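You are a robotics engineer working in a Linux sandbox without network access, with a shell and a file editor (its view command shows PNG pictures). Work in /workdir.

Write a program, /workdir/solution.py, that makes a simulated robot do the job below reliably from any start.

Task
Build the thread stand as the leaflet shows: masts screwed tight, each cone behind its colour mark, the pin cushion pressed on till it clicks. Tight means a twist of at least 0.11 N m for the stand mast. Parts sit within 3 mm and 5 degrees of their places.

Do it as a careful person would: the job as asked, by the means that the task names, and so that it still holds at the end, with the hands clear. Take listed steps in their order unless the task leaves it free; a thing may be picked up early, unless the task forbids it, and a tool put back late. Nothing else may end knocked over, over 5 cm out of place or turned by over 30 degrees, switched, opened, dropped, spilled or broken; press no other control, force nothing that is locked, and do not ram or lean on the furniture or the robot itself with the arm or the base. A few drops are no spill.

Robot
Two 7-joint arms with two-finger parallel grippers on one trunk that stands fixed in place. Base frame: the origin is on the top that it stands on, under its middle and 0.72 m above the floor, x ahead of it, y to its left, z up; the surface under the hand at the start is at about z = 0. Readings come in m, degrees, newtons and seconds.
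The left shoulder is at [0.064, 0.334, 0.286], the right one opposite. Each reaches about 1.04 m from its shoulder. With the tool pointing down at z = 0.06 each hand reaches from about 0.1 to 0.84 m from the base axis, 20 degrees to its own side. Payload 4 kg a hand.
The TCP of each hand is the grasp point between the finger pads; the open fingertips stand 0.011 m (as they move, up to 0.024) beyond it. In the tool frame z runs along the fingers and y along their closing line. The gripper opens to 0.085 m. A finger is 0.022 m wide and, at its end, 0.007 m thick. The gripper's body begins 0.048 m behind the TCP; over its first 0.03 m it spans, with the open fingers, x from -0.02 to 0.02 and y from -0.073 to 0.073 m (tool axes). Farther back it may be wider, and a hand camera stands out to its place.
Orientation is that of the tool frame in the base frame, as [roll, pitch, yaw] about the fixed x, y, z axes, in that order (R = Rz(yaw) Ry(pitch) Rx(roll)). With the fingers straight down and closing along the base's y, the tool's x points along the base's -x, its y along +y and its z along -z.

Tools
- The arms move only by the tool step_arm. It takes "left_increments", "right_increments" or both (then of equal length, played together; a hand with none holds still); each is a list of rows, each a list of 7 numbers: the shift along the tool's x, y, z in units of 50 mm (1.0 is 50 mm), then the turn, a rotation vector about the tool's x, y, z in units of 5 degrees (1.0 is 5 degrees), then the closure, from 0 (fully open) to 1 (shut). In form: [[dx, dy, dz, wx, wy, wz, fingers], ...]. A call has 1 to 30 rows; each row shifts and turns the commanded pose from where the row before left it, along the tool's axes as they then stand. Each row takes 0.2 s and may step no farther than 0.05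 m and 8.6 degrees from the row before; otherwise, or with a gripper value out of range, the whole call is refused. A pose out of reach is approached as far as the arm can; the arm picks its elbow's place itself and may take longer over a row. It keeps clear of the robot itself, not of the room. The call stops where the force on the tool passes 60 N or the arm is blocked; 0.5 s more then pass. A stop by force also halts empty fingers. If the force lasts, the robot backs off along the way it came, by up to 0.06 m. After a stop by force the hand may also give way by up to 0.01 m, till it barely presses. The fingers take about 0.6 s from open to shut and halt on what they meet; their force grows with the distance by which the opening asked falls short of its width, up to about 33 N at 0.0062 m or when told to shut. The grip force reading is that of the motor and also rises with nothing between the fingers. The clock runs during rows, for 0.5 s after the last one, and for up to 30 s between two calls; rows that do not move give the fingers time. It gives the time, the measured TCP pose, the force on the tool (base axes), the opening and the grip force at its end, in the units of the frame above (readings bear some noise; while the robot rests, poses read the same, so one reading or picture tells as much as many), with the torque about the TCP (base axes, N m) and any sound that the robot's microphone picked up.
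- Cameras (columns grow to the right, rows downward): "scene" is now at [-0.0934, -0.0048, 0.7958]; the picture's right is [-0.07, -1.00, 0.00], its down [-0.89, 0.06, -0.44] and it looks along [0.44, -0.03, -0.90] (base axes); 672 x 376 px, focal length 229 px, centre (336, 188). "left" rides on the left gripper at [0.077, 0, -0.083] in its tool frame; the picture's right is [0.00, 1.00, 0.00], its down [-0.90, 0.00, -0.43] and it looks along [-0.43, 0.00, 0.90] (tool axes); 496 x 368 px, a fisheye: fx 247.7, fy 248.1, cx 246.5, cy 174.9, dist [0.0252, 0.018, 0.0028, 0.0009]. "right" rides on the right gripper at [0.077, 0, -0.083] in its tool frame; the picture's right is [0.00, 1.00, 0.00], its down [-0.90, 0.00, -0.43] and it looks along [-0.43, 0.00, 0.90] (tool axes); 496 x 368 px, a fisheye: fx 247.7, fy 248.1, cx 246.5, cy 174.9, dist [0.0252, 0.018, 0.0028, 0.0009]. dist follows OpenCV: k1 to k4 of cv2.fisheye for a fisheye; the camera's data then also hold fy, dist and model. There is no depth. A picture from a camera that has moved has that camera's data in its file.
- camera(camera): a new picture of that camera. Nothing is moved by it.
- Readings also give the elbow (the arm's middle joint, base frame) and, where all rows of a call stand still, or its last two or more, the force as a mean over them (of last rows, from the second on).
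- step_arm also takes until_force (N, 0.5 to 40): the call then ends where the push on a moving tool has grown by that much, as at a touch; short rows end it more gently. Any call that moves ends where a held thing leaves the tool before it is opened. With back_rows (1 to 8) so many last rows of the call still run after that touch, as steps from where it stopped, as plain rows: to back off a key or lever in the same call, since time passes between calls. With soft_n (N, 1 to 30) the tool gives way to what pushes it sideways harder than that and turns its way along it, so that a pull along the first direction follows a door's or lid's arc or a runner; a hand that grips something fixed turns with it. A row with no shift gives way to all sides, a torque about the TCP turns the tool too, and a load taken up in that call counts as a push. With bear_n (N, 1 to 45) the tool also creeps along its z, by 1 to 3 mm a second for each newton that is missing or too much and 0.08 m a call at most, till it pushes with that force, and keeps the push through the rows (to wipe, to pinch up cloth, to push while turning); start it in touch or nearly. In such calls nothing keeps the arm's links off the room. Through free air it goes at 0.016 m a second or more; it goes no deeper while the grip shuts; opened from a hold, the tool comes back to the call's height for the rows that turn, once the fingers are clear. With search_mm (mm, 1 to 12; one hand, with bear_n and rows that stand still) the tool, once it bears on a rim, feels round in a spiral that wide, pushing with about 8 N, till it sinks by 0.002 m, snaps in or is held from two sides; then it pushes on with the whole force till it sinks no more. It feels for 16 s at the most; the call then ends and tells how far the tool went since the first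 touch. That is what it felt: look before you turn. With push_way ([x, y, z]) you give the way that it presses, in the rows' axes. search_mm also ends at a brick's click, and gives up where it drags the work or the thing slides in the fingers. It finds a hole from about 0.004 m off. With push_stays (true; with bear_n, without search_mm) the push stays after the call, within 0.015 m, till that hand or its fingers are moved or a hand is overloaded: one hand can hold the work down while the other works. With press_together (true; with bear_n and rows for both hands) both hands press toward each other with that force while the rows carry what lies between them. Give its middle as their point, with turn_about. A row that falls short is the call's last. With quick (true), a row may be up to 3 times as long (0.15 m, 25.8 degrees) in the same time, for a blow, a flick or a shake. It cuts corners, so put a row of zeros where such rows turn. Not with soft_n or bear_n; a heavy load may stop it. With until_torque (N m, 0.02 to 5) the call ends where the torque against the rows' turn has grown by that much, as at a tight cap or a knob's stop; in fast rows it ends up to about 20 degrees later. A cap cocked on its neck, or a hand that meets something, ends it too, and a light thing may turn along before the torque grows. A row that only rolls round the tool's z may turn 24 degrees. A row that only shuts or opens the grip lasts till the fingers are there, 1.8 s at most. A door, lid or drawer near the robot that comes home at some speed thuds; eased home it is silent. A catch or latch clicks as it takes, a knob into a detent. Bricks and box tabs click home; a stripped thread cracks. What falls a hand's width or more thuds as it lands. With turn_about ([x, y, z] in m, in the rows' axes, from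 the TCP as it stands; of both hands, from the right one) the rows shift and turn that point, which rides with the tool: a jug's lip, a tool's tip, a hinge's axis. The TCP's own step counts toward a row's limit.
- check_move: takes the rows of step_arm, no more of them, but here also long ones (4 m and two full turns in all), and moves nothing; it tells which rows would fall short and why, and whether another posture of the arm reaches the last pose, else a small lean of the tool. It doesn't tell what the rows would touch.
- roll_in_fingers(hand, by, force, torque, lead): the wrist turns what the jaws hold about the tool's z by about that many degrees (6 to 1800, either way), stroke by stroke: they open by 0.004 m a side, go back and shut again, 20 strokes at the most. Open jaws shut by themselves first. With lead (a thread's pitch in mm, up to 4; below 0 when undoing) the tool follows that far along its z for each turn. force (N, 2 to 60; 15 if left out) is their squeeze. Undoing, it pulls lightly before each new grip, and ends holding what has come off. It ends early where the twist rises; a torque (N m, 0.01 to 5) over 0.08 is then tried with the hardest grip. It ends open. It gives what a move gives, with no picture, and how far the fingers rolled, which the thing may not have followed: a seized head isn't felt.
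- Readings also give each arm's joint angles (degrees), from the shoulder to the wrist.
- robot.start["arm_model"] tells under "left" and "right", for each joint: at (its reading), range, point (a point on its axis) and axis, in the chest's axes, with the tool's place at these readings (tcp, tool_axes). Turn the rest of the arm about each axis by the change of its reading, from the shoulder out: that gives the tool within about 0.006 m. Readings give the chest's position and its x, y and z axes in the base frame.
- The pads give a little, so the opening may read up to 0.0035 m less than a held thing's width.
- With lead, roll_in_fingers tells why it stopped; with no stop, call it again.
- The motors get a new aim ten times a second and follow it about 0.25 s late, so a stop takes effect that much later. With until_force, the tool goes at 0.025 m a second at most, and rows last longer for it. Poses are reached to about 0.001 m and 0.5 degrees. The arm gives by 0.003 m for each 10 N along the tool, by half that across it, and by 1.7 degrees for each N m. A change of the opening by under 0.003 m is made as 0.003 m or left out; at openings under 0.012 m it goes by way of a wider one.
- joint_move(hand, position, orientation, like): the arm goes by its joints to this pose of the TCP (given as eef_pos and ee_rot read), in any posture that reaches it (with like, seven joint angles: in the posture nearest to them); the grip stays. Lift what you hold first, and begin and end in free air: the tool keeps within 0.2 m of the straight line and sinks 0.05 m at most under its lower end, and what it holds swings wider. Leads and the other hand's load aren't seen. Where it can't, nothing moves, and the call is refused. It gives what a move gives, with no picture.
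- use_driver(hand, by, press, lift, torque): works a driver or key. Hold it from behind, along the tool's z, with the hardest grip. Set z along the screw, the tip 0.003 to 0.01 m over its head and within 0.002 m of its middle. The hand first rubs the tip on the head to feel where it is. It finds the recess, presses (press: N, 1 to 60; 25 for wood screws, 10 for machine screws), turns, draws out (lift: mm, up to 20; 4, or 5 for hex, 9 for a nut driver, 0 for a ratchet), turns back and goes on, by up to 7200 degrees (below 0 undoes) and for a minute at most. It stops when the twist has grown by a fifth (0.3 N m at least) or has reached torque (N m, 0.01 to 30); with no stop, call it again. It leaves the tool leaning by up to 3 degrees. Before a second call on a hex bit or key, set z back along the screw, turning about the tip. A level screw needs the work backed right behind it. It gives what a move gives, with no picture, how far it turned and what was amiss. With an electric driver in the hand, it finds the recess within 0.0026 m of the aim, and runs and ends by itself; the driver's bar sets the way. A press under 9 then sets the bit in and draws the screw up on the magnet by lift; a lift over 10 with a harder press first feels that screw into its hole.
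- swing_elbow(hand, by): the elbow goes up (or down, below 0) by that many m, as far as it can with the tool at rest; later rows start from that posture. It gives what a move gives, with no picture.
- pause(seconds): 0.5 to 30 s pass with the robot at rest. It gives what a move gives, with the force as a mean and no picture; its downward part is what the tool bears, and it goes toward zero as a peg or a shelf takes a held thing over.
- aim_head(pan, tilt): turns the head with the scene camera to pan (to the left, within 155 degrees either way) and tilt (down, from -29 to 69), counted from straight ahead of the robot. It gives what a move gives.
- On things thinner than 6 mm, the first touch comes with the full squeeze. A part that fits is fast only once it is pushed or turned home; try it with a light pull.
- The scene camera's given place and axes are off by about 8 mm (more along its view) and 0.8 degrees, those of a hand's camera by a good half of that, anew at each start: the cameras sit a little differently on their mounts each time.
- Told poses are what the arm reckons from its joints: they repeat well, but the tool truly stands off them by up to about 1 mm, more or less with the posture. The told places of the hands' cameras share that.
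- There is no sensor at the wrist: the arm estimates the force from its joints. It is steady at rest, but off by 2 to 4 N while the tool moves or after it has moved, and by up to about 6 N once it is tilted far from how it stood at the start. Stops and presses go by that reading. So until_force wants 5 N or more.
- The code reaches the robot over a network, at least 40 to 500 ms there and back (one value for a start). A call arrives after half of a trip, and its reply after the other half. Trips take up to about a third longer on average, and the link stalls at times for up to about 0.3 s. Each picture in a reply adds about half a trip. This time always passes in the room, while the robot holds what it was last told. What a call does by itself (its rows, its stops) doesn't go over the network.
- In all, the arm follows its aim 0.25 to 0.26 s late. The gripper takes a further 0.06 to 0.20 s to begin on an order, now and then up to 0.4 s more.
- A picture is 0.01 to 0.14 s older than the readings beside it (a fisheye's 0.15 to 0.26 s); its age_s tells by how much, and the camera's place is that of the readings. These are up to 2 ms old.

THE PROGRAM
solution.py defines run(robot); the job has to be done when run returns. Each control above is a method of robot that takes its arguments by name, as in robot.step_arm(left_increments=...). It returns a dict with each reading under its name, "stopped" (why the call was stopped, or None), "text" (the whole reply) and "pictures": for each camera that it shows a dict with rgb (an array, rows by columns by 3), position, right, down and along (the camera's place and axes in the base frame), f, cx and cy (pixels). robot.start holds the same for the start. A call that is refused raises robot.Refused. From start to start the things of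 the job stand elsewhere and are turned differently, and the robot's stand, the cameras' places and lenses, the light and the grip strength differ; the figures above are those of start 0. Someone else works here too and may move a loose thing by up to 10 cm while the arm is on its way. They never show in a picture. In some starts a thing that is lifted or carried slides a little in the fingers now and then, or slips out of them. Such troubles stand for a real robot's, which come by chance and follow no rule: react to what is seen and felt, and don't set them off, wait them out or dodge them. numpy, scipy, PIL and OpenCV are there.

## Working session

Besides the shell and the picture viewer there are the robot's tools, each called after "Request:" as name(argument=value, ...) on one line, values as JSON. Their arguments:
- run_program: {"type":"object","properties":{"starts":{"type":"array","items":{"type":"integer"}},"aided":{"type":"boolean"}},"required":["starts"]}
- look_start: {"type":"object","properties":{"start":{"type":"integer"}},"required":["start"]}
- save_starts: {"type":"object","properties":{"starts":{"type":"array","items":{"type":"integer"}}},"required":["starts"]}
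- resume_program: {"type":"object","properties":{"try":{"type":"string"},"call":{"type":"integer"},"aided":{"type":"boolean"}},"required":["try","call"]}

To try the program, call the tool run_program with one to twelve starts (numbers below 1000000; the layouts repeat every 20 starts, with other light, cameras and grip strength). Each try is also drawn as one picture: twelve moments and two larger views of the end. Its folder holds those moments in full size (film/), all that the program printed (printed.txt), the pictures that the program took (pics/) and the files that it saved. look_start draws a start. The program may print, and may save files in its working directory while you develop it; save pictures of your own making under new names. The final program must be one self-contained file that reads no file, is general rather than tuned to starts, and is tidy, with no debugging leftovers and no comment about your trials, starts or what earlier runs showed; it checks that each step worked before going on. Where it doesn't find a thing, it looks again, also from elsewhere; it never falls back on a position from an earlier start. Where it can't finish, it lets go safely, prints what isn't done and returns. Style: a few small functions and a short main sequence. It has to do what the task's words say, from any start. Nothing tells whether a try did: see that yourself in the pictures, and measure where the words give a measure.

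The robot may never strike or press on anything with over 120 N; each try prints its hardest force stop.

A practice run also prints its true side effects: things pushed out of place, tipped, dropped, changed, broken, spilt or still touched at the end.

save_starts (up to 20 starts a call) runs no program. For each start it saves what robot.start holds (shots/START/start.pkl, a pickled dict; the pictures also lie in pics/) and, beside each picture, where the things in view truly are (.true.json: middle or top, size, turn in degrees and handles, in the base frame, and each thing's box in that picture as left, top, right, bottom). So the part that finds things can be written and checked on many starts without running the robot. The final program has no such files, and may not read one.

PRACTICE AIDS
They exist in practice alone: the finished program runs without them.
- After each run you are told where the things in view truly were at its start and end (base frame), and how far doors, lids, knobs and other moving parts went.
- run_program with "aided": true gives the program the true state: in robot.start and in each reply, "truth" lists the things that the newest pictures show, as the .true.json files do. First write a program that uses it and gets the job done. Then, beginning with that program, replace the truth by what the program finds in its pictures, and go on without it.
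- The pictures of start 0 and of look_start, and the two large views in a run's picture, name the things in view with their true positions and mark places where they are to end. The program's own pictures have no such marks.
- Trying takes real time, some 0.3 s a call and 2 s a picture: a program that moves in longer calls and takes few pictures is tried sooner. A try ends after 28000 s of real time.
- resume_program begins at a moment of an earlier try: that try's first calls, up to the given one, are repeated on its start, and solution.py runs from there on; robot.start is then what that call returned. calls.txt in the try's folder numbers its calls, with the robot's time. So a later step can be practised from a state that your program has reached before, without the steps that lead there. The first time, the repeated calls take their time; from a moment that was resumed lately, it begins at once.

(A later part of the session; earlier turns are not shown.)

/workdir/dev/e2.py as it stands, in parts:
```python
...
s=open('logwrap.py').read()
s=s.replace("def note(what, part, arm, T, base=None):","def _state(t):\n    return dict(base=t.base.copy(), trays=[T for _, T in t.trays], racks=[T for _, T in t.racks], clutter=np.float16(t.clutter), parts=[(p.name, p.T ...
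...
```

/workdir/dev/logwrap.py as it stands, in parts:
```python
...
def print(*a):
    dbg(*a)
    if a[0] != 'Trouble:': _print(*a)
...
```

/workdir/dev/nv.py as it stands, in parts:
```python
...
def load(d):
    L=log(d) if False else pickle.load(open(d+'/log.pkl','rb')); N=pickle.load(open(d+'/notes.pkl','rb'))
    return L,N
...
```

```bash
cd /workdir; cat src/f_job.py
```

```text
# ---------------------------------------------------------------- the work

OVERVIEW = ((0.33, 0.14, 0.28, 45), (0.42, 0.3, 0.26, 90), (0.26, 0.3, 0.26, 90), (0.28, 0.3, 0.28, 180),
            (0.42, 0.38, 0.28, 180), (0.33, 0.46, 0.33, 135))
OUTSKIRTS = ((0.22, 0.1, 0.3, 30), (0.3, 0.15, 0.33, 160), (0.45, 0.35, 0.33, 120), (0.3, 0.32, 0.33, 45),
             (0.35, 0.55, 0.33, 180), (0.2, 0.6, 0.33, 135))
RESTING, ASIDE = 25, 135
THREAD, TIGHT = 1680, 0.09


class Builder:
    """Does the steps of the job with both arms, one at a time."""

    def __init__(self, robot):
        self.robot, self.arms = robot, [Arm(robot, "left"), Arm(robot, "right")]
        self.table, self.hub, self.first = Table(self.arms), None, {}

    def park(self, arm, bearing=RESTING):
        """Takes a hand out of the way, and unwinds its arm there."""
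        if arm.parked != bearing:
            arm.travel(arm.rest(bearing), self.table.airspace())
            if arm.wound > 20:
                arm.jump(arm.rest(bearing))
            arm.parked = bearing

    def travel(self, arm, goal):
        """Takes a hand to a pose, once the other is out of its way."""
        other = self.arms[arm is self.arms[0]]
        if arm.parked:
            self.park(arm)
        if other.parked != ASIDE:
            self.park(other)
        self.park(other, ASIDE if norm(goal[:2, 3] - other.shoulder[:2]) < 0.16 else RESTING)
        try:
            arm.travel(goal, self.table.airspace())
        except OutOfReach:
            self.park(arm)
            arm.travel(goal, self.table.airspace())

    def easiest(self, part, T, grasp):
        """The arm that best reaches a grasp on a pose, and that pose with the best spin."""
        judge = Judge(self.table, part)
        options = [(arm, *judge.best(arm, T, grasp)) for arm in self.arms]
        arm, cost, T = min(options, key=lambda option: option[1] + 2 * bool(option[0].parked))
        if cost == np.inf:
            raise Trouble(f"no hand has room over the {part.name}")
        return arm, T

    # -------- looking

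    def look(self, arm, spots):
        """Views from some places (x, y, z and the yaw toward the arm's own side), with what is new brought out."""
        views = []
        for x, y, z, yaw in spots:
            self.travel(arm, pose((x, y, z), yaw * arm.side * UP) @ DOWN)
            view = arm.view()
            view.plain, view.spot = view, (x, y, z, yaw * arm.side)
            views.append(view.since(self.first[view.spot]) if view.spot in self.first else view)
        return views

    def round_base(self, arm):
        x, y = max(self.hub[0], 0.26), self.hub[1]
        return self.look(arm, [(x, y + shift * arm.side, z, yaw) for shift, z, yaw in
                               ((-0.05, 0.21, 200), (0.04, 0.23, 135), (-0.05, 0.21, 70), (0.04, 0.23, 5))])

    def overview(self, arm, spots):
        return self.look(arm, [(x, y * arm.side, z, yaw) for x, y, z, yaw in spots])

    def first_survey(self):
        """Calibrates the hands' cameras on the base, and finds the trays and the parts."""
        table, close, wide = self.table, [], []
        for arm in self.arms:
            arm.jump(arm.rest(RESTING))
            arm.parked = RESTING
        self.robot.aim_head(pan=0, tilt=64)
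        scene = View(self.robot.camera(camera="scene")["pictures"]["scene"], np.zeros(6))
        middle = (abs(CELLS[..., 0] - 0.3) < 0.2) & (abs(CELLS[..., 1]) < 0.35)
        table.base = search(BASE, sum(BASE.rests, []), [scene], np.zeros(middle.shape), middle)[0][1]
        self.hub = table.base[:2, 3]
        for arm in self.arms:
            close.append(self.round_base(arm))
            score, table.base = calibrate(close[-1], table.base)
            dbg('calibrated', arm.name, round(score, 2), arm.mount.round(4), table.base[:2, 3])
            if score < 0.4:
                raise Trouble("the base is not found")
            wide.append(self.overview(arm, OVERVIEW))
        table.furnish(scene, close, wide)
        table.update(wide)
        self.first = {view.spot: table.unhidden(view) for view in sum(close + wide, [])}

    def survey(self, thorough):
        """Looks the table over for where the base and the parts now are."""
        table = self.table
        if not self.first:
            return self.first_survey()
        close, far, wide = zip(*[(self.round_base(arm), self.overview(arm, OUTSKIRTS * thorough), self.overview(arm, OVERVIEW))
                                 for arm in self.arms])
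        views = [view.plain for view in sum(close, [])]
        near = norm(CELLS - table.base[:3, 3]) < 0.15
        moved = find(BASE, views, np.zeros(near.shape), near)[1]
        moved = moved @ yawed(180 * (moved[:3, 0] @ table.base[:3, 0] < 0))
        table.base = max((refine(BASE, T, views) for T in (table.base, moved)), key=lambda T: agreement(BASE, T, views)[0])
        table.base = level(table.base)
        dbg('base', table.base[:2, 3], agreement(BASE, table.base, views).round(2))
        table.update([views for views in (far[0], wide[0], close[0], close[1], wide[1], far[1]) if views])

    def sight_base(self, view):
        """The base's pose in a close view."""
        view = self.table.unhidden(view)
        base = fit(BASE, self.table.base, [view], (0.005, 0.005, 0.0015, 0.2, 0.2, 2), reaches=(10, 8, 6, 4, 3, 2, 2, 1.5, 1, 1))
        score = agreement(BASE, base, [view], by_paint=False)[0]
        dbg('   base', round(score, 2), ((base - self.table.base)[:3, 3] / MM).round(1))
        if score < 0.3:
            raise Trouble("the base is not where it was")
        self.table.base = level(base)
        return base

    def sight_loose(self, arm, part):
        """Corrects the pose of a standing part by a close view."""
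        views, moves = self.table.facing([arm.view()], part, part.T), grid(*[np.arange(-12, 12.1) * MM] * 2, [0])
        scores = agreement(part.looks, part.T, views, moves, False) * (1 - 10 * norm(moves))
        T = refine(part.looks, pose(moves[scores.argmax()]) @ part.T, views)
        score = agreement(part.looks, T, views, by_paint=False)[0]
        dbg('   sharpen', part.name, round(score, 2), ((T - part.T)[:3, 3] / MM).round(1), tilt_of(T[:3, 2]).round(1))
        note('sharpen', part, arm, T)
        if score < 0.25:
            self.table.miss(part, f"the {part.name} is not where it was seen")
        part.T = part.spun(T, part.T)

    def inspect(self, part):
        """Looks closely at a loose part from three sides, for its exact place and for which end is which."""
        arm, tools = Judge(self.table, part).viewpoints(self.arms, middle_of(part.shape, part.T))
        arm.grip(STROKE)
        views = []
        for tool in tools:
            self.travel(arm, tool)
            views.append(arm.view())
        score, T = self.table.locate(part, views)
        dbg('   inspect', part.name, round(score, 2), (middle_of(part.shape, T) / MM).round(1), ((middle_of(part.shape, T) - middle_of(part.shape, part.T)) / MM).round(1), tilt_of(T[:3, 2]).round(1))
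        note('inspect', part, arm, T, table=self.table)
        if score < {SPINDLE: 0.2, BAR: 0.3}.get(part.shape, 0.13):
            self.table.miss(part, f"the {part.name} is not where it was seen")
        part.T, part.doubted = max(part.twins(T), key=lambda T: T[2, 2]), False
        part.trace = None if score > 0.4 else part.trace

    def sight_held(self, arm, part):
        """Looks at the held part and at the base; gives the part's seat, and the tool's pose that puts it there."""
        if arm.empty():
            raise Gone(f"the {part.name} has slipped out of the fingers")
        view, start = arm.view(), arm.tool @ arm.hold
        reaches = (8, 6, 4, 3, 2, 2, 1.5, 1, 1)
        T = fit(part.shape, start, [view], (0.0015, 0.0015, 0.004, 0.5, 2, 0.3), start, reaches=reaches)
        if abs((inverse(start) @ T)[2, 3]) < 2 * MM:
            T = fit(part.shape, start, [view], (0.0015, 0.0015, 0.0003, 0.5, 1, 0.3), start, reaches=reaches)
        base = self.sight_base(view.behind([apply(T, piece) for piece in part.shape.pieces]))
        seat = part.spun(pose(apply(base, part.seat[:3, 3])) @ yawed(turn_of(self.table.base)[2]), T)
        change = inverse(start) @ T
        dbg('   align', part.name, 'score', agreement(part.shape, T, [view], by_paint=False).round(2),
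            'hold change', (change[:3, 3] / MM).round(1), turn_of(change).round(1), 'off', ((T - seat)[:3, 3] / MM).round(1), 'base z', round(base[2, 3] / MM, 1))
        note('align', part, arm, T, base)
        return seat @ inverse(T) @ arm.tool

    def sight_seated(self, arm, part):
        """Checks in a close view that a part sits in its place."""
        view = arm.view()
        seat = self.sight_base(view) @ part.seat
        views = self.table.facing([view], part, seat)
        T = fit(part.looks, seat, views, (0.002, 0.002, 0.003, 2, 2, 1))
        score = agreement(part.looks, T, views, by_paint=False)[0]
        dbg('   check', part.name, round(score, 2), ((T - seat)[:3, 3] / MM).round(1), turn_of(T @ inverse(seat)).round(1))
        note('check', part, arm, T, self.table.base)
        if score < 0.25 or norm((T - seat)[:3, 3]) > 5 * MM:
            part.T, part.placed = seat, part.shape is MAST
            raise Trouble(f"the {part.name} does not sit in its place")

    # -------- handling

    def hover(self, arm, part, T, grasp):
        """Takes the open hand to just over a grasp on a part at this pose."""
        arm.grip(grasp.gape)
        rise = apply(T, part.shape.points)[:, 2].max() + 0.02 - apply(T @ grasp.tool, grasp.cloud)[:, 2].min()
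        self.travel(arm, lifted(T @ grasp.tool, max(rise, 0)))

    def straddle(self, arm, part, goal, back=0):
        """Lowers the open fingers round a part; the last `back` metres go along the fingers."""
        behind = goal @ pose(-back * UP)
        touched = arm.follow(line(arm.aim, behind, 5 * MM) + line(behind, goal, 5 * MM), until_force=10)
        if touched and norm((arm.tool - goal)[:3, 3]) > 4 * MM:
            raise Trouble(f"the fingers met something at the {part.name}")

    def pick(self, arm, part, grasp):
        if arm.wound > 60:
            self.park(arm)
        back = 0.035 * lies(part.T)
        self.hover(arm, part, part.T, grasp.moved(grasp.tool @ pose(-back * UP)))
        if not back:
            self.sight_loose(arm, part)
            arm.move(lifted(part.T @ grasp.tool, (arm.aim - part.T @ grasp.tool)[2, 3] - 0.012))
        self.straddle(arm, part, part.T @ grasp.tool, back)
        arm.grip(0)
        if abs(arm.opening - grasp.width) > 5 * MM:
            arm.shunned.append(arm.goal)
            self.table.miss(part, f"the fingers missed the {part.name}")
        hold = inverse(arm.tool) @ part.T
        hold[1, 3] -= apply(hold, grasp.tool[2, 3] * UP)[1]
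        arm.held, arm.grasp = part, grasp.moved(inverse(hold))
        arm.move(lifted(arm.aim, 0.03), 0.008)
        part.T, part.racked = None, False

    def release(self, arm):
        """Opens the hand, and takes it up clear of what it held."""
        part, arm.held = arm.held, None
        arm.grip(arm.grasp.gape)
        self.withdraw(arm, part)

    def withdraw(self, arm, part):
        top = apply(self.table.where(part), part.shape.points)[:, 2].max()
        arm.move(lifted(arm.aim, top + 0.02 - apply(arm.aim, hand(arm.opening))[:, 2].min()))

    def over(self, arm, T, height):
        """Carries the held part to a height over a pose; gives the tool's pose with the part there."""
        cost, T = Judge(self.table, arm.held).best(arm, T, arm.grasp)
        if cost == np.inf:
            raise Trouble(f"the hand has no room to put the {arm.held.name} there")
        self.travel(arm, lifted(T @ arm.grasp.tool, height))
        return T @ arm.grasp.tool

    def put_down(self, arm, T):
        """Lowers the held part to a pose till it touches, and lets it go."""
        goal = self.over(arm, T, 0.02)
        for force in (6, 8):
            if (arm.tool - goal)[2, 3] > 2 * MM:
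                arm.feel(lifted(goal, -0.012), 2 * MM, force)
        dbg('   put', arm.held.name, 'short', round((arm.tool - goal)[2, 3] / MM, 1), arm.force)
        arm.held.T, arm.held.trace = goal @ arm.hold, T[:3, 3]
        self.release(arm)

    def insert(self, arm, part):
        """Sets the held part on its seat, by sight and, where that falls short, by feel."""
        hover, slack = part.depth + 6 * MM, 0.45 * min(part.depth, 0.014)
        self.over(arm, self.table.base @ part.seat, hover + 0.025)
        goal = self.sight_held(arm, part)
        for attempt in range(3):
            if arm.feel(lifted(goal, hover), 5 * MM, 15):
                raise Trouble(f"something is in the way of the {part.name}")
            goal = self.sight_held(arm, part)
            arm.move(lifted(goal, hover - 2 * MM))
            arm.feel(lifted(goal, -5 * MM), 2 * MM, 6)
            dbg('   insert', part.name, 'short', round((arm.tool - goal)[2, 3] / MM, 1), ((arm.tool - goal)[:2, 3] / MM).round(1), arm.force)
            if (arm.tool - goal)[2, 3] > slack and attempt:
                arm.grope(3 * MM * attempt)
                arm.feel(lifted(arm.aim, -(arm.tool - goal)[2, 3] - 5 * MM), 2 * MM, 6)
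                dbg('   groped', part.name, 'short', round((arm.tool - goal)[2, 3] / MM, 1), ((arm.tool - goal)[:2, 3] / MM).round(1), arm.force)
            arm.view(); note('inserted', part, arm, arm.tool @ arm.hold)
            if (arm.tool - goal)[2, 3] < slack:
                part.placed, part.trace = True, None
                self.release(arm)
                return self.sight_seated(arm, part)
            arm.move(lifted(arm.aim, (goal - arm.aim)[2, 3] + hover), 0.008)
        raise Trouble(f"the {part.name} does not go on its seat")

    def screw(self, part):
        """Turns a mast down its stud, stroke by stroke, till the twist shows that it is tight."""
        judge, grasp, options = Judge(self.table, part), part.grasp(), []
        for arm in self.arms:
            costs = [judge.cost(arm, self.table.where(part) @ yawed(spin), grasp) for spin in part.spins]
            for first, count in itertools.product(range(36), (12, 9, 6)):
                options.append((max(costs[first - k] for k in range(count + 1)) + 18 / count + bool(arm.parked),
                                arm, yawed(10 * first), 10 * count))
        cost, arm, spin, stroke = min(options, key=score_of)
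        dbg('   screw', arm.name, stroke, cost)
        if cost == np.inf:
            raise Trouble("no hand has room to turn the mast")
        self.hover(arm, part, self.table.where(part) @ spin, grasp)
        self.sight_seated(arm, part)
        start, twists = self.table.where(part) @ spin @ grasp.tool, []
        self.straddle(arm, part, start)
        for turned in range(stroke, 2 * THREAD, stroke):
            arm.closure = 1.0
            arm.glide([start] * 5 + line(start, start @ yawed(stroke), 0.01))
            twist = arm.twist
            arm.grip(grasp.width + 8 * MM)
            twists.append(twist - arm.twist)
            dbg('   stroke', turned, round(twist - arm.twist, 3))
            if turned > THREAD and np.mean(twists[-3:]) > TIGHT:
                break
            arm.move(start)
        else:
            raise Trouble("the mast does not get tight")
        part.seat[2, 3] = BASE.height
        arm.grip(grasp.gape)
        self.withdraw(arm, part)
        self.sight_seated(arm, part)

    def press(self, part):
        """Presses the pin cushion with the shut fingers, harder and harder, till it clicks."""
        shut = fist(part.shape.height)
        arm, T = self.easiest(part, self.table.where(part), shut)
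        self.hover(arm, part, T, shut)
        arm.feel(lifted(T @ shut.tool, -0.01), 2 * MM, 6)
        for _ in range(16):
            if "snap" in arm.heard or norm(arm.force) > 52 or arm.follow([lifted(arm.aim, -2.5 * MM)]):
                break
            dbg('   press', arm.tool[2, 3], arm.force, arm.heard)
        arm.move(lifted(arm.aim, 0.06))
        arm.grip(part.grasp().gape)
        self.sight_seated(arm, part)
        if not any("snap" in arm.heard for arm in self.arms):
            raise Trouble("the pin cushion does not click")

    def drag(self, part):
        """Draws a part that no grasp reaches into the open, with the shut fingers pressed on its top."""
        arm, tool, shift = Judge(self.table, part).drag(self.arms)
        arm.grip(0)
        self.travel(arm, lifted(tool, 0.03))
        if not arm.feel(lifted(tool, -8 * MM), 2 * MM, 6):
            self.table.miss(part, f"the fingers do not meet the {part.name}")
        start = lifted(arm.aim, -3 * MM)
        arm.follow([start] * 2 + line(start, pose(shift) @ start, 3 * MM), until_force=30)
        dbg('   put', part.name, 'short', round((arm.tool - tool)[2, 3] / MM, 1), arm.force)
        arm.move(lifted(arm.aim, 0.04))
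        part.T, part.doubted = pose(0.7 * shift) @ part.T, True

    def make_sure(self, part):
        if part.T is None:
            raise Trouble(f"the {part.name} is not found")
        if lies(part.T) or part.doubted and not part.racked:
            self.inspect(part)

    def fetch(self, part):
        """Takes a part in a grasp with which it can go on its seat.

        If need be, another part is first moved out of the fingers' way, and this one is put down another way round.
        """
        for moves in range(6):
            self.make_sure(part)
            other = Judge(self.table, part).hindrance(self.arms) if moves < 2 else None
            if other:
                dbg('Trouble: moving', other.name)
                self.make_sure(other)
            taken = other or part
            plan = Judge(self.table, taken).plan(self.arms, aside=bool(other))
            if plan is None:
                self.drag(taken)
                continue
            arm, taken.T, grasp, stop = plan
            self.pick(arm, taken, grasp)
            if stop is None:
                return arm
            self.put_down(arm, stop)
        raise Trouble(f"no grasp takes the {part.name} to its seat")

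    def install(self, part):
        dbg('== ', part.name)
        if part.placed:
            arm, T = self.easiest(part, self.table.where(part), part.grasp())
            self.hover(arm, part, T, part.grasp())
            self.sight_seated(arm, part)
        else:
            for arm in self.arms:
                arm.heard = ""
            self.insert(self.fetch(part), part)
        if part.shape is MAST:
            self.screw(part)
        if part.shape is CUSHION:
            self.press(part)
        part.done = True

    def let_go(self):
        """Gets both hands free and clear: what they hold is put down."""
        for arm in self.arms:
            part = arm.held
            if part and arm.empty():
                arm.held, part.trace = None, arm.tool[:3, 3]
                part.placed = norm((arm.tool @ arm.hold - self.table.base @ part.seat)[:2, 3]) < 0.02
            if arm.held:
                judge = Judge(self.table, part)
                self.put_down(arm, min(self.table.spots(part.shape), key=lambda T: judge.best(arm, T, arm.grasp)[0] + 5 * lies(T)))
            elif not arm.parked:
                arm.grip(min(arm.opening + 0.015, STROKE))
                arm.move(lifted(arm.aim, max(0.2 - arm.aim[2, 3], 0)))
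            self.park(arm)
            arm.grip(STROKE)

    def attempt(self, step, *arguments):
        """Tries a step and tells whether it worked; a pose that gave trouble is shunned from then on."""
        try:
            step(*arguments)
            return True
        except (Trouble, self.robot.Refused) as trouble:
            print("Trouble:", trouble)
            for arm in self.arms:
                if not arm.parked and not isinstance(trouble, Gone):
                    arm.shunned.append(arm.goal)
            return False

    def to_do(self):
        return [part for part in self.table.parts if not part.done]


def run(robot):
    builder, setbacks = Builder(robot), 0
    for _ in range(60):
        if builder.attempt(builder.survey, setbacks > 2):
            if not builder.to_do():
                return print("The thread stand is built.")
            for part in builder.to_do():
                if not builder.attempt(builder.install, part):
                    part.doubted = True
                    break
                setbacks = 0
        setbacks += 1
        builder.attempt(builder.let_go)
        if setbacks > 10:
            break
    print("Not done:", ", ".join(part.name for part in builder.to_do()) or "the whole stand")
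```

```bash
cd /workdir; ls runs | tail -12; for d in runs/023_*; do echo $d; grep -n -i "snap\|click" $d/dev.txt | cut -c1-330 | head -5; done
```

```text
020_start13
020_start14
021_start15
021_start16
022_start18
022_start19
023_start40
023_start43
023_start44
023_start50
023_start51
023_start53
runs/023_start40
1057:   #763 step_arm right t=1794.9 [0.344, -0.1351, 0.073] [179.8, 0.0, 33.1] F[-2.4, -2.1, 15.9] T[-0.1, 0.08, -0.08] o=0.0 g=34.0 j=[20, 29, -19, 123, 19, 30, -20] {'right_increments': 1}  ['heard: snap'] (3.6s)
1058:   press 0.073 [-2.4 -2.1 15.9] snap
runs/023_start43
650:   #442 step_arm right t=1051.7 [0.3051, -0.0108, 0.0507] [179.7, 9.9, 107.9] F[0.4, 1.6, -2.0] T[0.06, 0.17, -0.03] o=0.0365 g=44.0 j=[42, 41, -24, 108, 32, 46, 21] {'right_increments': 10, 'until_force': 6} stopped in row 10 (right hand): the force on the tool changed by as much as was asked; the commanded pose now lies on
runs/023_start44
663:   #461 step_arm left t=1229.3 [0.1217, 0.0288, 0.0731] [-180.0, 0.0, -23.1] F[0.0, 0.5, 10.0] T[0.05, 0.02, 0.01] o=0.0 g=22.3 j=[69, 25, -11, 130, 11, 25, -67] {'left_increments': 1}  ['heard: snap'] (4.0s)
664:   press 0.0731 [ 0.   0.5 10. ] snap
runs/023_start50
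828:   #591 step_arm right t=1598.7 [0.1992, -0.0163, 0.073] [-179.9, 0.1, 59.9] F[-1.9, -3.7, 12.9] T[0.29, 0.05, 0.13] o=0.0 g=15.6 j=[48, 30, -24, 123, 24, 31, -30] {'right_increments': 1}  ['heard: snap'] (4.5s)
829:   press 0.073 [-1.9 -3.7 12.9] snap
runs/023_start51
704:   #492 step_arm left t=1204.4 [0.2717, 0.0504, 0.073] [179.9, 0.0, -56.1] F[-0.1, 3.4, 22.6] T[0.05, 0.37, 0.03] o=0.0 g=28.1 j=[45, 29, -10, 123, 10, 30, -7] {'left_increments': 1}  ['heard: snap'] (3.4s)
705:   press 0.073 [-0.1  3.4 22.6] snap
runs/023_start53
603:   #410 step_arm right t=949.0 [0.2718, 0.0606, 0.0727] [179.8, 0.0, 62.1] F[-0.2, -1.6, 11.6] T[-0.39, 0.35, 0.01] o=0.0 g=31.9 j=[46, 38, -23, 104, 22, 41, -19] {'right_increments': 1}  ['heard: snap'] (4.0s)
604:   press 0.0727 [-0.2 -1.6 11.6] snap
```

```bash
cd /workdir; grep -v "^   #" runs/023_start50/dev.txt | grep -n -i "thimble\|Trouble" | cut -c1-200; cat dev/sub.py; cat dev/names.py
```

```text
20:found thimble 0.36 [ 0.3733 -0.2627  0.0166] [-0. 92.  0.]
168:==  thimble
169:   inspect thimble 0.3 [ 372.9 -257.9   16.6] [-0.4  4.8  0. ] [51.7 76.1  0. ]
170:Trouble: moving green cone
174:   inspect thimble 0.02 [ 390.3 -251.9   16.6] [17.4  5.9 -0. ] [17.8 90.3  0. ]
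175:Trouble: the thimble is not where it was seen
187:found thimble 0.34 [ 0.3686 -0.3187  0.0166] [-65. -65.   0.]
188:==  thimble
189:   inspect thimble 0.26 [ 381.5 -331.4   19.5] [ 12.9 -12.7   2.9] [ 0. -0.  0.]
190:Trouble: moving blue cone
195:   sharpen thimble 0.07 [ -6.7 -12.   -0. ] [ 0. -0.  0.]
196:Trouble: the thimble is not where it was seen
208:found thimble 0.28 [ 0.3754 -0.3976  0.0086] [-90.  17.   0.]
209:==  thimble
210:   inspect thimble 0.39 [ 373.2 -400.6    8.8] [-2.2 -3.   0.2] [ 91.1 -13.2   0. ]
212:   put thimble short 0.2 [-1.   0.   2.2]
213:   inspect thimble 0.34 [146.2 -75.7   9.6] [0.7 1.3 1. ] [ 66.4 -59.    0. ]
215:   put thimble short 0.5 [-2.3 -1.   1.7]
216:   inspect thimble 0.26 [301.  136.4  11.8] [-10.   -9.6  -2.6] [ 0. -0.  0.]
218:   sharpen thimble 0.8 [-0.2  1.   0.1] [ 0. -0.  0.]
220:   align thimble score [0.69] hold change [-0.1  0.1  0. ] [ 0.   0.1 -0. ] off [-0.1 -0.8 46.8] base z 0.6
222:   align thimble score [0.65] hold change [ 0.4 -0.   0.1] [-0.   0.1  0. ] off [-0.5  0.1 21.6] base z 0.5
223:   insert thimble short -0.0 [-0.6  0.6] [-1.5 -2.1  2.1]
225:   check thimble 0.82 [-0.5 -0.6  1.1] [-0.5 -0.3  0. ]
292:   still thimble True True 0.42 [-1.5  0.   0. ]
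def sub(p, pairs):
    p='/workdir/src/'+p
    s=open(p).read()
    for a,b in pairs:
        assert s.count(a)==1,(p,a,s.count(a))
        s=s.replace(a,b)
    open(p,'w').write(s)
def cut(p, start, end, new):
    p='/workdir/src/'+p
    s=open(p).read(); assert s.count(start)==1,(start,s.count(start)); i=s.index(start); j=s.index(end,i+1) if end else len(s)
    open(p,'w').write(s[:i]+new+s[j:])
"""undefined globals, unused globals, unknown attributes"""
import sys, dis, builtins, types, re, ast
src=open(sys.argv[1] if len(sys.argv)>1 else '/workdir/solution.py').read(); ns={}
code=compile(src,'s','exec'); exec(code,ns); used=set()
def walk(c):
    for i in dis.get_instructions(c):
        if i.opname in('LOAD_GLOBAL','LOAD_NAME'):
            used.add(i.argval)
            if i.opname=='LOAD_GLOBAL' and i.argval not in ns and not hasattr(builtins,i.argval) and not i.argval.startswith('_'): print('undefined',i.argval,c.co_name)
    for k in c.co_consts:
        if isinstance(k,types.CodeType): walk(k)
walk(code); print('unused',[n for n in ns if n not in used and not n.startswith('_')])
t=ast.parse(src); defs={n.name for n in ast.walk(t) if isinstance(n,ast.FunctionDef)}|{n.attr for n in ast.walk(t) if isinstance(n,ast.Attribute) and isinstance(n.ctx,ast.Store)}
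loads={(n.attr) for n in ast.walk(t) if isinstance(n,ast.Attribute) and isinstance(n.ctx,ast.Load)}
for n in ast.walk(t):
    if isinstance(n,ast.Attribute) and isinstance(n.value,ast.Name) and n.value.id in('self','arm','part','table','judge','builder','view','shape') and n.attr not in defs: print('attr?',n.value.id,n.attr,n.lineno)
print('never read',[d for d in defs if d not in loads and d not in used and not d.startswith('_')])
```

```bash
cd /workdir; ls runs/023_start50 runs/023_start50/film | head -40; sed -n 1,60p runs/023_start50/printed.txt | cut -c1-400; grep -v "^   #" runs/023_start50/dev.txt | sed -n 1,30p | cut -c1-200; grep -v "^   #" runs/023_start50/dev.txt | sed -n 166,226p | cut -c1-200; sed -n 650p runs/023_start43/dev.txt
```

```text
runs/023_start50:
calls.txt
dev.txt
film
film.png
log.pkl
notes.pkl
pics
printed.txt
solution.py
surveys.pkl

runs/023_start50/film:
00_0s.png
01_53s.png
02_95s.png
03_203s.png
04_290s.png
05_463s.png
06_637s.png
07_943s.png
08_1104s.png
09_1371s.png
10_1602s.png
11_1870s.png
The thread stand is built.
calibrated left 0.77 [ 0.0048  0.0028 -0.0124 -0.3247  0.6094 -0.5178] [0.28141535 0.0292623 ]
calibrated right 0.77 [ 0.0011  0.0054 -0.0016  0.1807  0.2411  0.142 ] [0.28111888 0.02796618]
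found guide bar 0.57 [0.3249 0.2372 0.0192] [0. 0. 0.]
   still spindle False False 0.51 [0. 0. 0.]
   still spindle False False 0.62 [0. 0. 0.]
   still spindle False False 0.54 [0. 0. 0.]
   still spindle False False 0.42 [0. 0. 0.]
   still guide bar False False 0.72 [0. 0. 0.]
found cone holder 0.56 [0.3568 0.2965 0.0241] [0. 0. 0.]
found cone holder 0.54 [0.2515 0.3002 0.0241] [ 0. -0.  0.]
found cone holder 0.51 [0.4579 0.3519 0.0239] [0. 0. 0.]
found cone holder 0.48 [0.1608 0.4067 0.021 ] [ -0. -15.   0.]
found blue cone 0.56 [ 0.3546 -0.341   0.0417] [ 0. -0.  0.]
found red cone 0.56 [ 0.4485 -0.2627  0.0418] [ 0. -0.  0.]
found cream cone 0.43 [ 0.4345 -0.3405  0.0417] [0. 0. 0.]
found green cone 0.56 [ 0.3541 -0.2659  0.0419] [0. 0. 0.]
found pin cushion 0.3 [ 0.2493 -0.2263  0.0234] [ 0. -0.  0.]
found mast 0.47 [ 0.4341 -0.1956  0.077 ] [0. 0. 0.]
found mast 0.42 [ 0.3538 -0.1959  0.0773] [0. 0. 0.]
found thimble 0.36 [ 0.3733 -0.2627  0.0166] [-0. 92.  0.]
==  mast
   plan right 0 stop 0 0.6 0.1 0.5 [0.174 0.109 0.024] [0. 0. 0.] w 0.022 0.04
   sharpen mast 0.6 [ 0.4 -0.6 -0. ] [0. 0. 0.]
   base 0.7 [ 0.4  0.2 -0.1]
   align mast score [0.58] hold change [ 1.  -0.6 -0. ] [-0.6 -0.3 -0. ] off [-1.1  0.2 38.3] base z -0.1
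   base 0.71 [0.  0.1 0.3]
   align mast score [0.54] hold change [ 0.5 -0.7 -0. ] [-0.6  0.1 -0. ] off [ 0.1  0.7 12.2] base z 0.3
   insert mast short 0.6 [ 0.3 -0.1] [-2.2 -0.2  1.3]
   base 0.72 [-0.3  0.3  0.3]
   check mast 0.6 [-0.1 -0.4 -0.4] [ 0.2  0.2 -0. ]
   base 0.72 [-0.2 -0.2  0.6]
   check cone holder 0.53 [-0.2 -1.6  0.2] [-0.2  0.  -0. ]
==  thimble
   inspect thimble 0.3 [ 372.9 -257.9   16.6] [-0.4  4.8  0. ] [51.7 76.1  0. ]
Trouble: moving green cone
   plan right -10 stop 61 13.9 1.0 0.4 [ 0.388 -0.118  0.   ] [0. 0. 0.] w 0.0385 0.0565
   sharpen green cone 0.65 [ 0.7 -0.3 -0.2] [0. 0. 0.]
   put green cone short 0.7 [-0.8 -0.7  2.7]
   inspect thimble 0.02 [ 390.3 -251.9   16.6] [17.4  5.9 -0. ] [17.8 90.3  0. ]
Trouble: the thimble is not where it was seen
base [0.280839   0.02900898] [0.57]
   still cone holder True True 0.5 [0.  1.5 0. ]
   still cone holder True True 0.5 [1.5 0.  0. ]
   still cone holder True True 0.49 [0. 0. 0.]
   still cone holder True True 0.5 [0. 0. 0.]
   still pin cushion False False 0.63 [0. 0. 0.]
   still blue cone False False 0.76 [0. 0. 0.]
   still red cone False False 0.73 [0. 0. 0.]
   still cream cone False False 0.62 [0. 0. 0.]
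   still green cone False False 0.6 [0.  1.5 0. ]
   still guide bar False False 0.76 [-1.5  1.5  0. ]
found thimble 0.34 [ 0.3686 -0.3187  0.0166] [-65. -65.   0.]
==  thimble
   inspect thimble 0.26 [ 381.5 -331.4   19.5] [ 12.9 -12.7   2.9] [ 0. -0.  0.]
Trouble: moving blue cone
   plan right -10 stop 19 15.9 0.9 0.5 [ 0.245 -0.09   0.   ] [0. 0. 0.] w 0.0385 0.0565
   sharpen blue cone 0.76 [-1.  -0.4 -0.3] [0. 0. 0.]
   put blue cone short 0.2 [-0.1 -0.7  2.7]
   plan right 0 stop 0 3.6 2.6 1.0 [ 0.341 -0.041  0.02 ] [0. 0. 0.] w 0.018000000000000002 0.036000000000000004
   sharpen thimble 0.07 [ -6.7 -12.   -0. ] [ 0. -0.  0.]
Trouble: the thimble is not where it was seen
base [0.28085839 0.02885468] [0.57]
   still cone holder True True 0.51 [0. 0. 0.]
   still cone holder True True 0.5 [1.5 1.5 0. ]
   still cone holder True True 0.51 [0. 0. 0.]
   still cone holder True True 0.5 [0. 0. 0.]
   still pin cushion False False 0.64 [0. 0. 0.]
   still blue cone False False 0.74 [1.5 1.5 0. ]
   still red cone False False 0.73 [0. 0. 0.]
   still cream cone False False 0.62 [0. 0. 0.]
   still green cone False False 0.6 [ 0.  -1.5  0. ]
   still guide bar False False 0.76 [-1.5  0.   0. ]
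found thimble 0.28 [ 0.3754 -0.3976  0.0086] [-90.  17.   0.]
==  thimble
   inspect thimble 0.39 [ 373.2 -400.6    8.8] [-2.2 -3.   0.2] [ 91.1 -13.2   0. ]
   plan right -100 stop 32 53.6 7.6 7.3 [ 0.154 -0.069  0.009] [ 65. -65.   0.] w 0.018000000000000002 0.036000000000000004
   put thimble short 0.2 [-1.   0.   2.2]
   inspect thimble 0.34 [146.2 -75.7   9.6] [0.7 1.3 1. ] [ 66.4 -59.    0. ]
   plan left 60 stop 37 30.7 7.2 7.9 [0.307 0.142 0.004] [-21.  21.   0.] w 0.018000000000000002 0.036000000000000004
   put thimble short 0.5 [-2.3 -1.   1.7]
   inspect thimble 0.26 [301.  136.4  11.8] [-10.   -9.6  -2.6] [ 0. -0.  0.]
   plan left -10 stop 0 2.1 1.2 0.9 [ 0.341 -0.041  0.02 ] [0. 0. 0.] w 0.018000000000000002 0.036000000000000004
   sharpen thimble 0.8 [-0.2  1.   0.1] [ 0. -0.  0.]
   base 0.73 [-0.1  0.7  0.6]
   align thimble score [0.69] hold change [-0.1  0.1  0. ] [ 0.   0.1 -0. ] off [-0.1 -0.8 46.8] base z 0.6
   base 0.68 [-0.   0.3  0.5]
   align thimble score [0.65] hold change [ 0.4 -0.   0.1] [-0.   0.1  0. ] off [-0.5  0.1 21.6] base z 0.5
   insert thimble short -0.0 [-0.6  0.6] [-1.5 -2.1  2.1]
   base 0.72 [-0.1 -0.1  0.2]
   check thimble 0.82 [-0.5 -0.6  1.1] [-0.5 -0.3  0. ]
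==  pin cushion
   #442 step_arm right t=1051.7 [0.3051, -0.0108, 0.0507] [179.7, 9.9, 107.9] F[0.4, 1.6, -2.0] T[0.06, 0.17, -0.03] o=0.0365 g=44.0 j=[42, 41, -24, 108, 32, 46, 21] {'right_increments': 10, 'until_force': 6} stopped in row 10 (right hand): the force on the tool changed by as much as was asked; the commanded pose now lies on the row's line, as far along as the tool got ['heard: snap'] (7.7s)
```

```bash
cd /workdir; cat dev/t23.py; cat dev/ins.py; cat dev/sum.py
```

```text
from ins import *
ims=[]; want=sys.argv[2].split(',')
for d,n,t,p,views,tr in cases(sys.argv[1].split(',')):
    if str(n['i']) in want or (want==['list'] and print(d,n['i'],p.name,(middle_of(p.shape,n['T'])*1000).round())):
        for v in views:
            im=overlay(v,[(p.shape,n['T'])],2,middle_of(p.shape,n['T']),int(sys.argv[3])); cv2.putText(im,'%d'%n['i'],(3,12),0,0.4,(0,255,255)); ims.append(im)
if ims: tile(ims,6)
"""inspection cases"""
from sv import *
def table_of(R,S):
    t=Table(R.arms); t.base=S['base']; t.trays=[(TRAY,T) for T in S['trays']]; t.racks=list(zip((RACK,BLOCK,BLOCK),S['racks'])); t.clutter=np.float32(S['clutter'])
    t.parts=parts_list([p[0].split()[0] for p in S['parts'][12:16]])
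    for p,q in zip(t.parts,S['parts']): p.T,p.racked,p.placed,p.done,p.seat=q[1:6]
    return t
def cases(runs):
    for d in runs:
        R=Run(d)
        for n in R.N:
            if n['what']=='inspect':
                cams=[i for i in R.cams if i<=n['i']][-3:]
                views=[view_at(R.L,dict(i=i,mount=n['mount'])) for i in cams]
                t=table_of(R,n['table']); p=t.parts[n['index']]; c=middle_of(p.shape,n['T'])
                tr=sorted(true_of([views],p.name),key=lambda x:norm(np.array(x['centre'])-c))
                tr=tr[0] if tr and norm(np.array(tr[0]['centre'])-c)<0.05 else None
                yield d,n,t,p,views,tr
if __name__=='__main__':
    k=0
    for d,n,t,p,views,tr in cases(sys.argv[1:]):
        if k==0: print(tr)
        k+=1
        if tr is None: continue
        e=(middle_of(p.shape,n['T'])-tr['centre'])*1000; vs=t.facing(views,p,n['T'])
        print(d[-2:],n['i'],p.name[-6:],'err',e.round(),'tilt',round(norm(tilt_of(n['T'][:3,2]))),'ztrue',np.int32(np.array(tr['foot_top_z'])*1000),'zfit',np.int32(np.percentile(apply(n['T'],p.shape.points)[:,2],(0,100))*1000+.5),'%.2f %.2f'%(agreement(p.shape,n['T'],vs)[0],agreement(p.shape,n['T'],vs,by_paint=False)[0]))
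"""one line per attempt; -t: only those with trouble or recovery"""
import sys,re
only='-t' in sys.argv
for d in [a for a in sys.argv[1:] if a!='-t']:
    print('#####',d); lines=['']; name=''
    for l in open('/workdir/runs/'+d+'/dev.txt'):
        l=l.rstrip(); w=l.split()
        if l.startswith('   #') or not w or w[0] in('option','align','base','still','stroke'): continue
        l=re.sub(r'\s+',' ',l).replace('[ ','[').replace(' ]',']').replace('. ',' ').replace('.]',']')
        g=re.findall(r'\[([^\]]*)\]',l); r=lambda s:','.join('%d'%round(float(x)) for x in s.split()); sc=re.search(r' (\d\.\d+|0|1) ',l+' ')
        if w[0]=='==': lines.append(l[3:].replace('cone holder','holder')+':'); continue
        elif w[0]=='plan': a=' <%s%s%s %d%s>'%(w[1][0],w[2],(' lie' if g[1]!='0 0 0' else ' up') if w[4]!='0' else '',float(w[5]),' w%d+%d'%(1000*float(w[-2]),1000*(float(w[-1])-float(w[-2]))+.5) if w[4]!='0' else '')
        elif w[0]=='sharpen': a=' S'+sc.group(1)[1:]+('['+r(g[0])+']' if max(abs(float(x)) for x in g[0].split())>3 else '')
        elif w[0]=='inspect': a=' N%s[%s|%s]'%(sc.group(1)[1:],r(g[0]),r(g[2])[:-2])
        elif w[0] in('insert','groped','put'): a=' '+w[0][0].upper()+r(re.search(r'short (\S+)',l).group(1))
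        elif w[0]=='check': a=' C'+sc.group(1)[1:]
        elif w[0]=='screw': a=' screw %s%s'%(w[1][0],w[2])
        elif w[0]=='press': a='!' if 'snap' in l else ''
        elif w[0]=='found': a=' '+sc.group(1)[1:] if len(lines)==1 else ' F:%s %s[%s]'%(w[2 if w[2][0].isalpha() else 1][:4],sc.group(1)[1:],r(' '.join(str(1000*float(x)) for x in g[0].split())) if g else '')
        elif w[0]=='calibrated': a=' cal'+w[2][1:]
        elif 'slipped' in l: a=' SLIP'
        else: a=' **'+l.replace('Trouble: ','')[:70]+'**'
        lines[-1]+=a
    for l in lines:
        if not only or re.search(r'\*\*|SLIP| N\.| N0|G-?\d|I-?\d+ I|^ cal',l): print(l)
```

```bash
cd /workdir/dev; export OMP_NUM_THREADS=1; python3 t23.py 023_start50 list 60; python3 - <<'E'
import pickle
L=pickle.load(open('/workdir/runs/023_start50/log.pkl','rb'))
last=None
for i,(n,k,r) in enumerate(L):
    if isinstance(r,dict) and r.get('truth'):
        t=r['truth']
        items=t if isinstance(t,list) else sum(t.values(),[])
        for x in items:
            if 'thimble' in str(x.get('name')):
                c=[round(v*1000) for v in x.get('centre',x.get('top',[0]))]
                if c!=last: print(i,n,c,x.get('foot_top_z')); last=c
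E
```

```text
023_start50 355 thimble [ 373. -258.   17.]
023_start50 373 thimble [ 390. -252.   17.]
023_start50 428 thimble [ 381. -331.   20.]
023_start50 498 thimble [ 373. -401.    9.]
023_start50 521 thimble [146. -76.  10.]
023_start50 540 thimble [301. 136.  12.]
023_start50 567 pin cushion [ 250. -224.   23.]
0 start [374, -400, 9] [-0.004, 0.022]
505 step_arm [374, -399, 39] [0.026, 0.052]
506 step_arm [145, -77, 58] [0.045, 0.071]
507 step_arm [146, -77, 28] [0.015, 0.041]
508 step_arm [146, -76, 9] [-0.004, 0.022]
526 step_arm [146, -76, 38] [0.025, 0.052]
527 step_arm [311, 146, 47] [0.031, 0.063]
528 step_arm [311, 146, 34] [0.018, 0.05]
529 step_arm [311, 147, 15] [-0.002, 0.031]
530 step_arm [301, 137, 12] [0.0, 0.023]
550 step_arm [301, 137, 42] [0.031, 0.054]
551 step_arm [341, -41, 78] [0.067, 0.09]
552 camera [341, -41, 79] [0.067, 0.09]
553 step_arm [341, -40, 53] [0.042, 0.065]
555 step_arm [341, -41, 51] [0.04, 0.063]
556 step_arm [341, -40, 32] [0.02, 0.043]
```

```bash
cd /workdir/dev; export OMP_NUM_THREADS=1; python3 t23.py 023_start50 355,428,498 70; python3 -c "
from PIL import Image; print(Image.open('/tmp/s.png').size)"
```

```text
(840, 280)
```

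View /tmp/s.png

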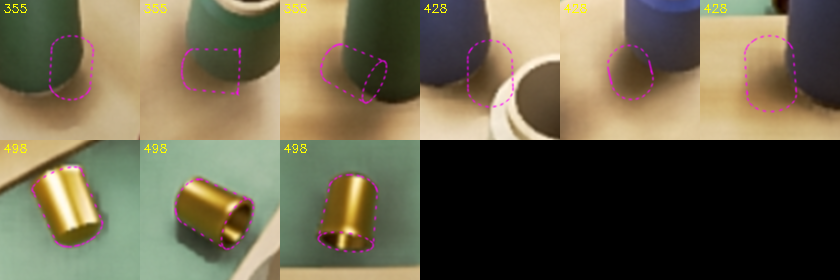

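```bash
cd /workdir/dev; export OMP_NUM_THREADS=1; cat t25.py; cat sv.py; ls ../runs | tr '\n' ' '; ls ../shots | tr '\n' ' '
```

```text
from ins import *
for d,n,t,p,views,tr in cases(sys.argv[1:]):
    e=None if tr is None else norm(middle_of(p.shape,n['T'])-tr['centre'])*1000
    vs=t.facing(views,p,n['T'])
    print(d[-2:],n['i'],p.name[-6:],'err',e and round(e),'tilt',round(norm(tilt_of(n['T'][:3,2]))),'%.2f'%agreement(p.shape,n['T'],vs)[0],np.round([agreement(p.shape,n['T'],[v])[0] for v in vs],2),np.round([agreement(p.shape,n['T'],[v],by_paint=False)[0] for v in vs],2))
"""rebuild surveys from a log"""
from nv import *
class Rb:
    def __init__(s,L): s.start=L[0][2]
class Run:
    def __init__(s,d):
        s.L,s.N=load('/workdir/runs/'+d); s.S=pickle.load(open('/workdir/runs/'+d+'/surveys.pkl','rb')); s.arms=[Arm(Rb(s.L),h) for h in('left','right')]
        s.cams=[i for i,(n,k,r) in enumerate(s.L) if n=='camera' and k['camera']!='scene']
    def sights(s,k): return [[view_at(s.L,dict(i=i,mount=m)) for i,m in vs] for vs in s.S[k]['sights']]
    def first(s):
        M={s.L[vs[0][0]][1]['camera']:vs[0][1] for vs in s.S[0]['sights']}
        return [view_at(s.L,dict(i=i,mount=M[s.L[i][1]['camera']])) for i in s.cams[:20]]
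    def table(s,k):
        S=s.S[k]; t=Table(s.arms); t.base=S['base']; t.trays=[(TRAY,T) for T in S['trays']]; t.racks=list(zip((RACK,BLOCK,BLOCK),S['racks'])); t.clutter=np.float32(S['clutter'])
        t.parts=parts_list([p[0].split()[0] for p in S['parts'][12:16]])
        for p,q in zip(t.parts,S['parts']): p.T,p.racked,p.placed,p.done,p.seat=q[1:6]
        return t
def true_of(sights,name):
    out={}
    for vs in sights:
        for v in vs:
            for t in v.truth:
                if name.split()[-1] in t['name'] and ('holder' in name)==('holder' in t['name']) and 'board' not in t['name']: out[tuple(t['centre'])]=t
    return list(out.values())
def slips(L): return [i for i,(n,k,r) in enumerate(L) if isinstance(r,dict) and 'left the tool' in r.get('text','')]
002_start1 003_start11 004_start11 005_start11 006_start11 007_start11 008_start11 009_start0 009_start4 010_start21 010_start22 010_start23 010_start25 010_start26 010_start27 010_start29 010_start30 010_start32 010_start33 010_start35 010_start36 011_start11 011_start4 012_start11 012_start4 013_start0 013_start10 013_start17 013_start4 014_start10 015_start0 015_start17 016_start0 017_start1 017_start2 017_start20 017_start3 017_start5 017_start6 018_start7 018_start8 019_start12 019_start9 020_start13 020_start14 021_start15 021_start16 022_start18 022_start19 023_start40 023_start43 023_start44 023_start50 023_start51 023_start53 0 1 10 11 12 13 14 15 16 17 18 19 2 3 4 5 6 7 8 9 
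```

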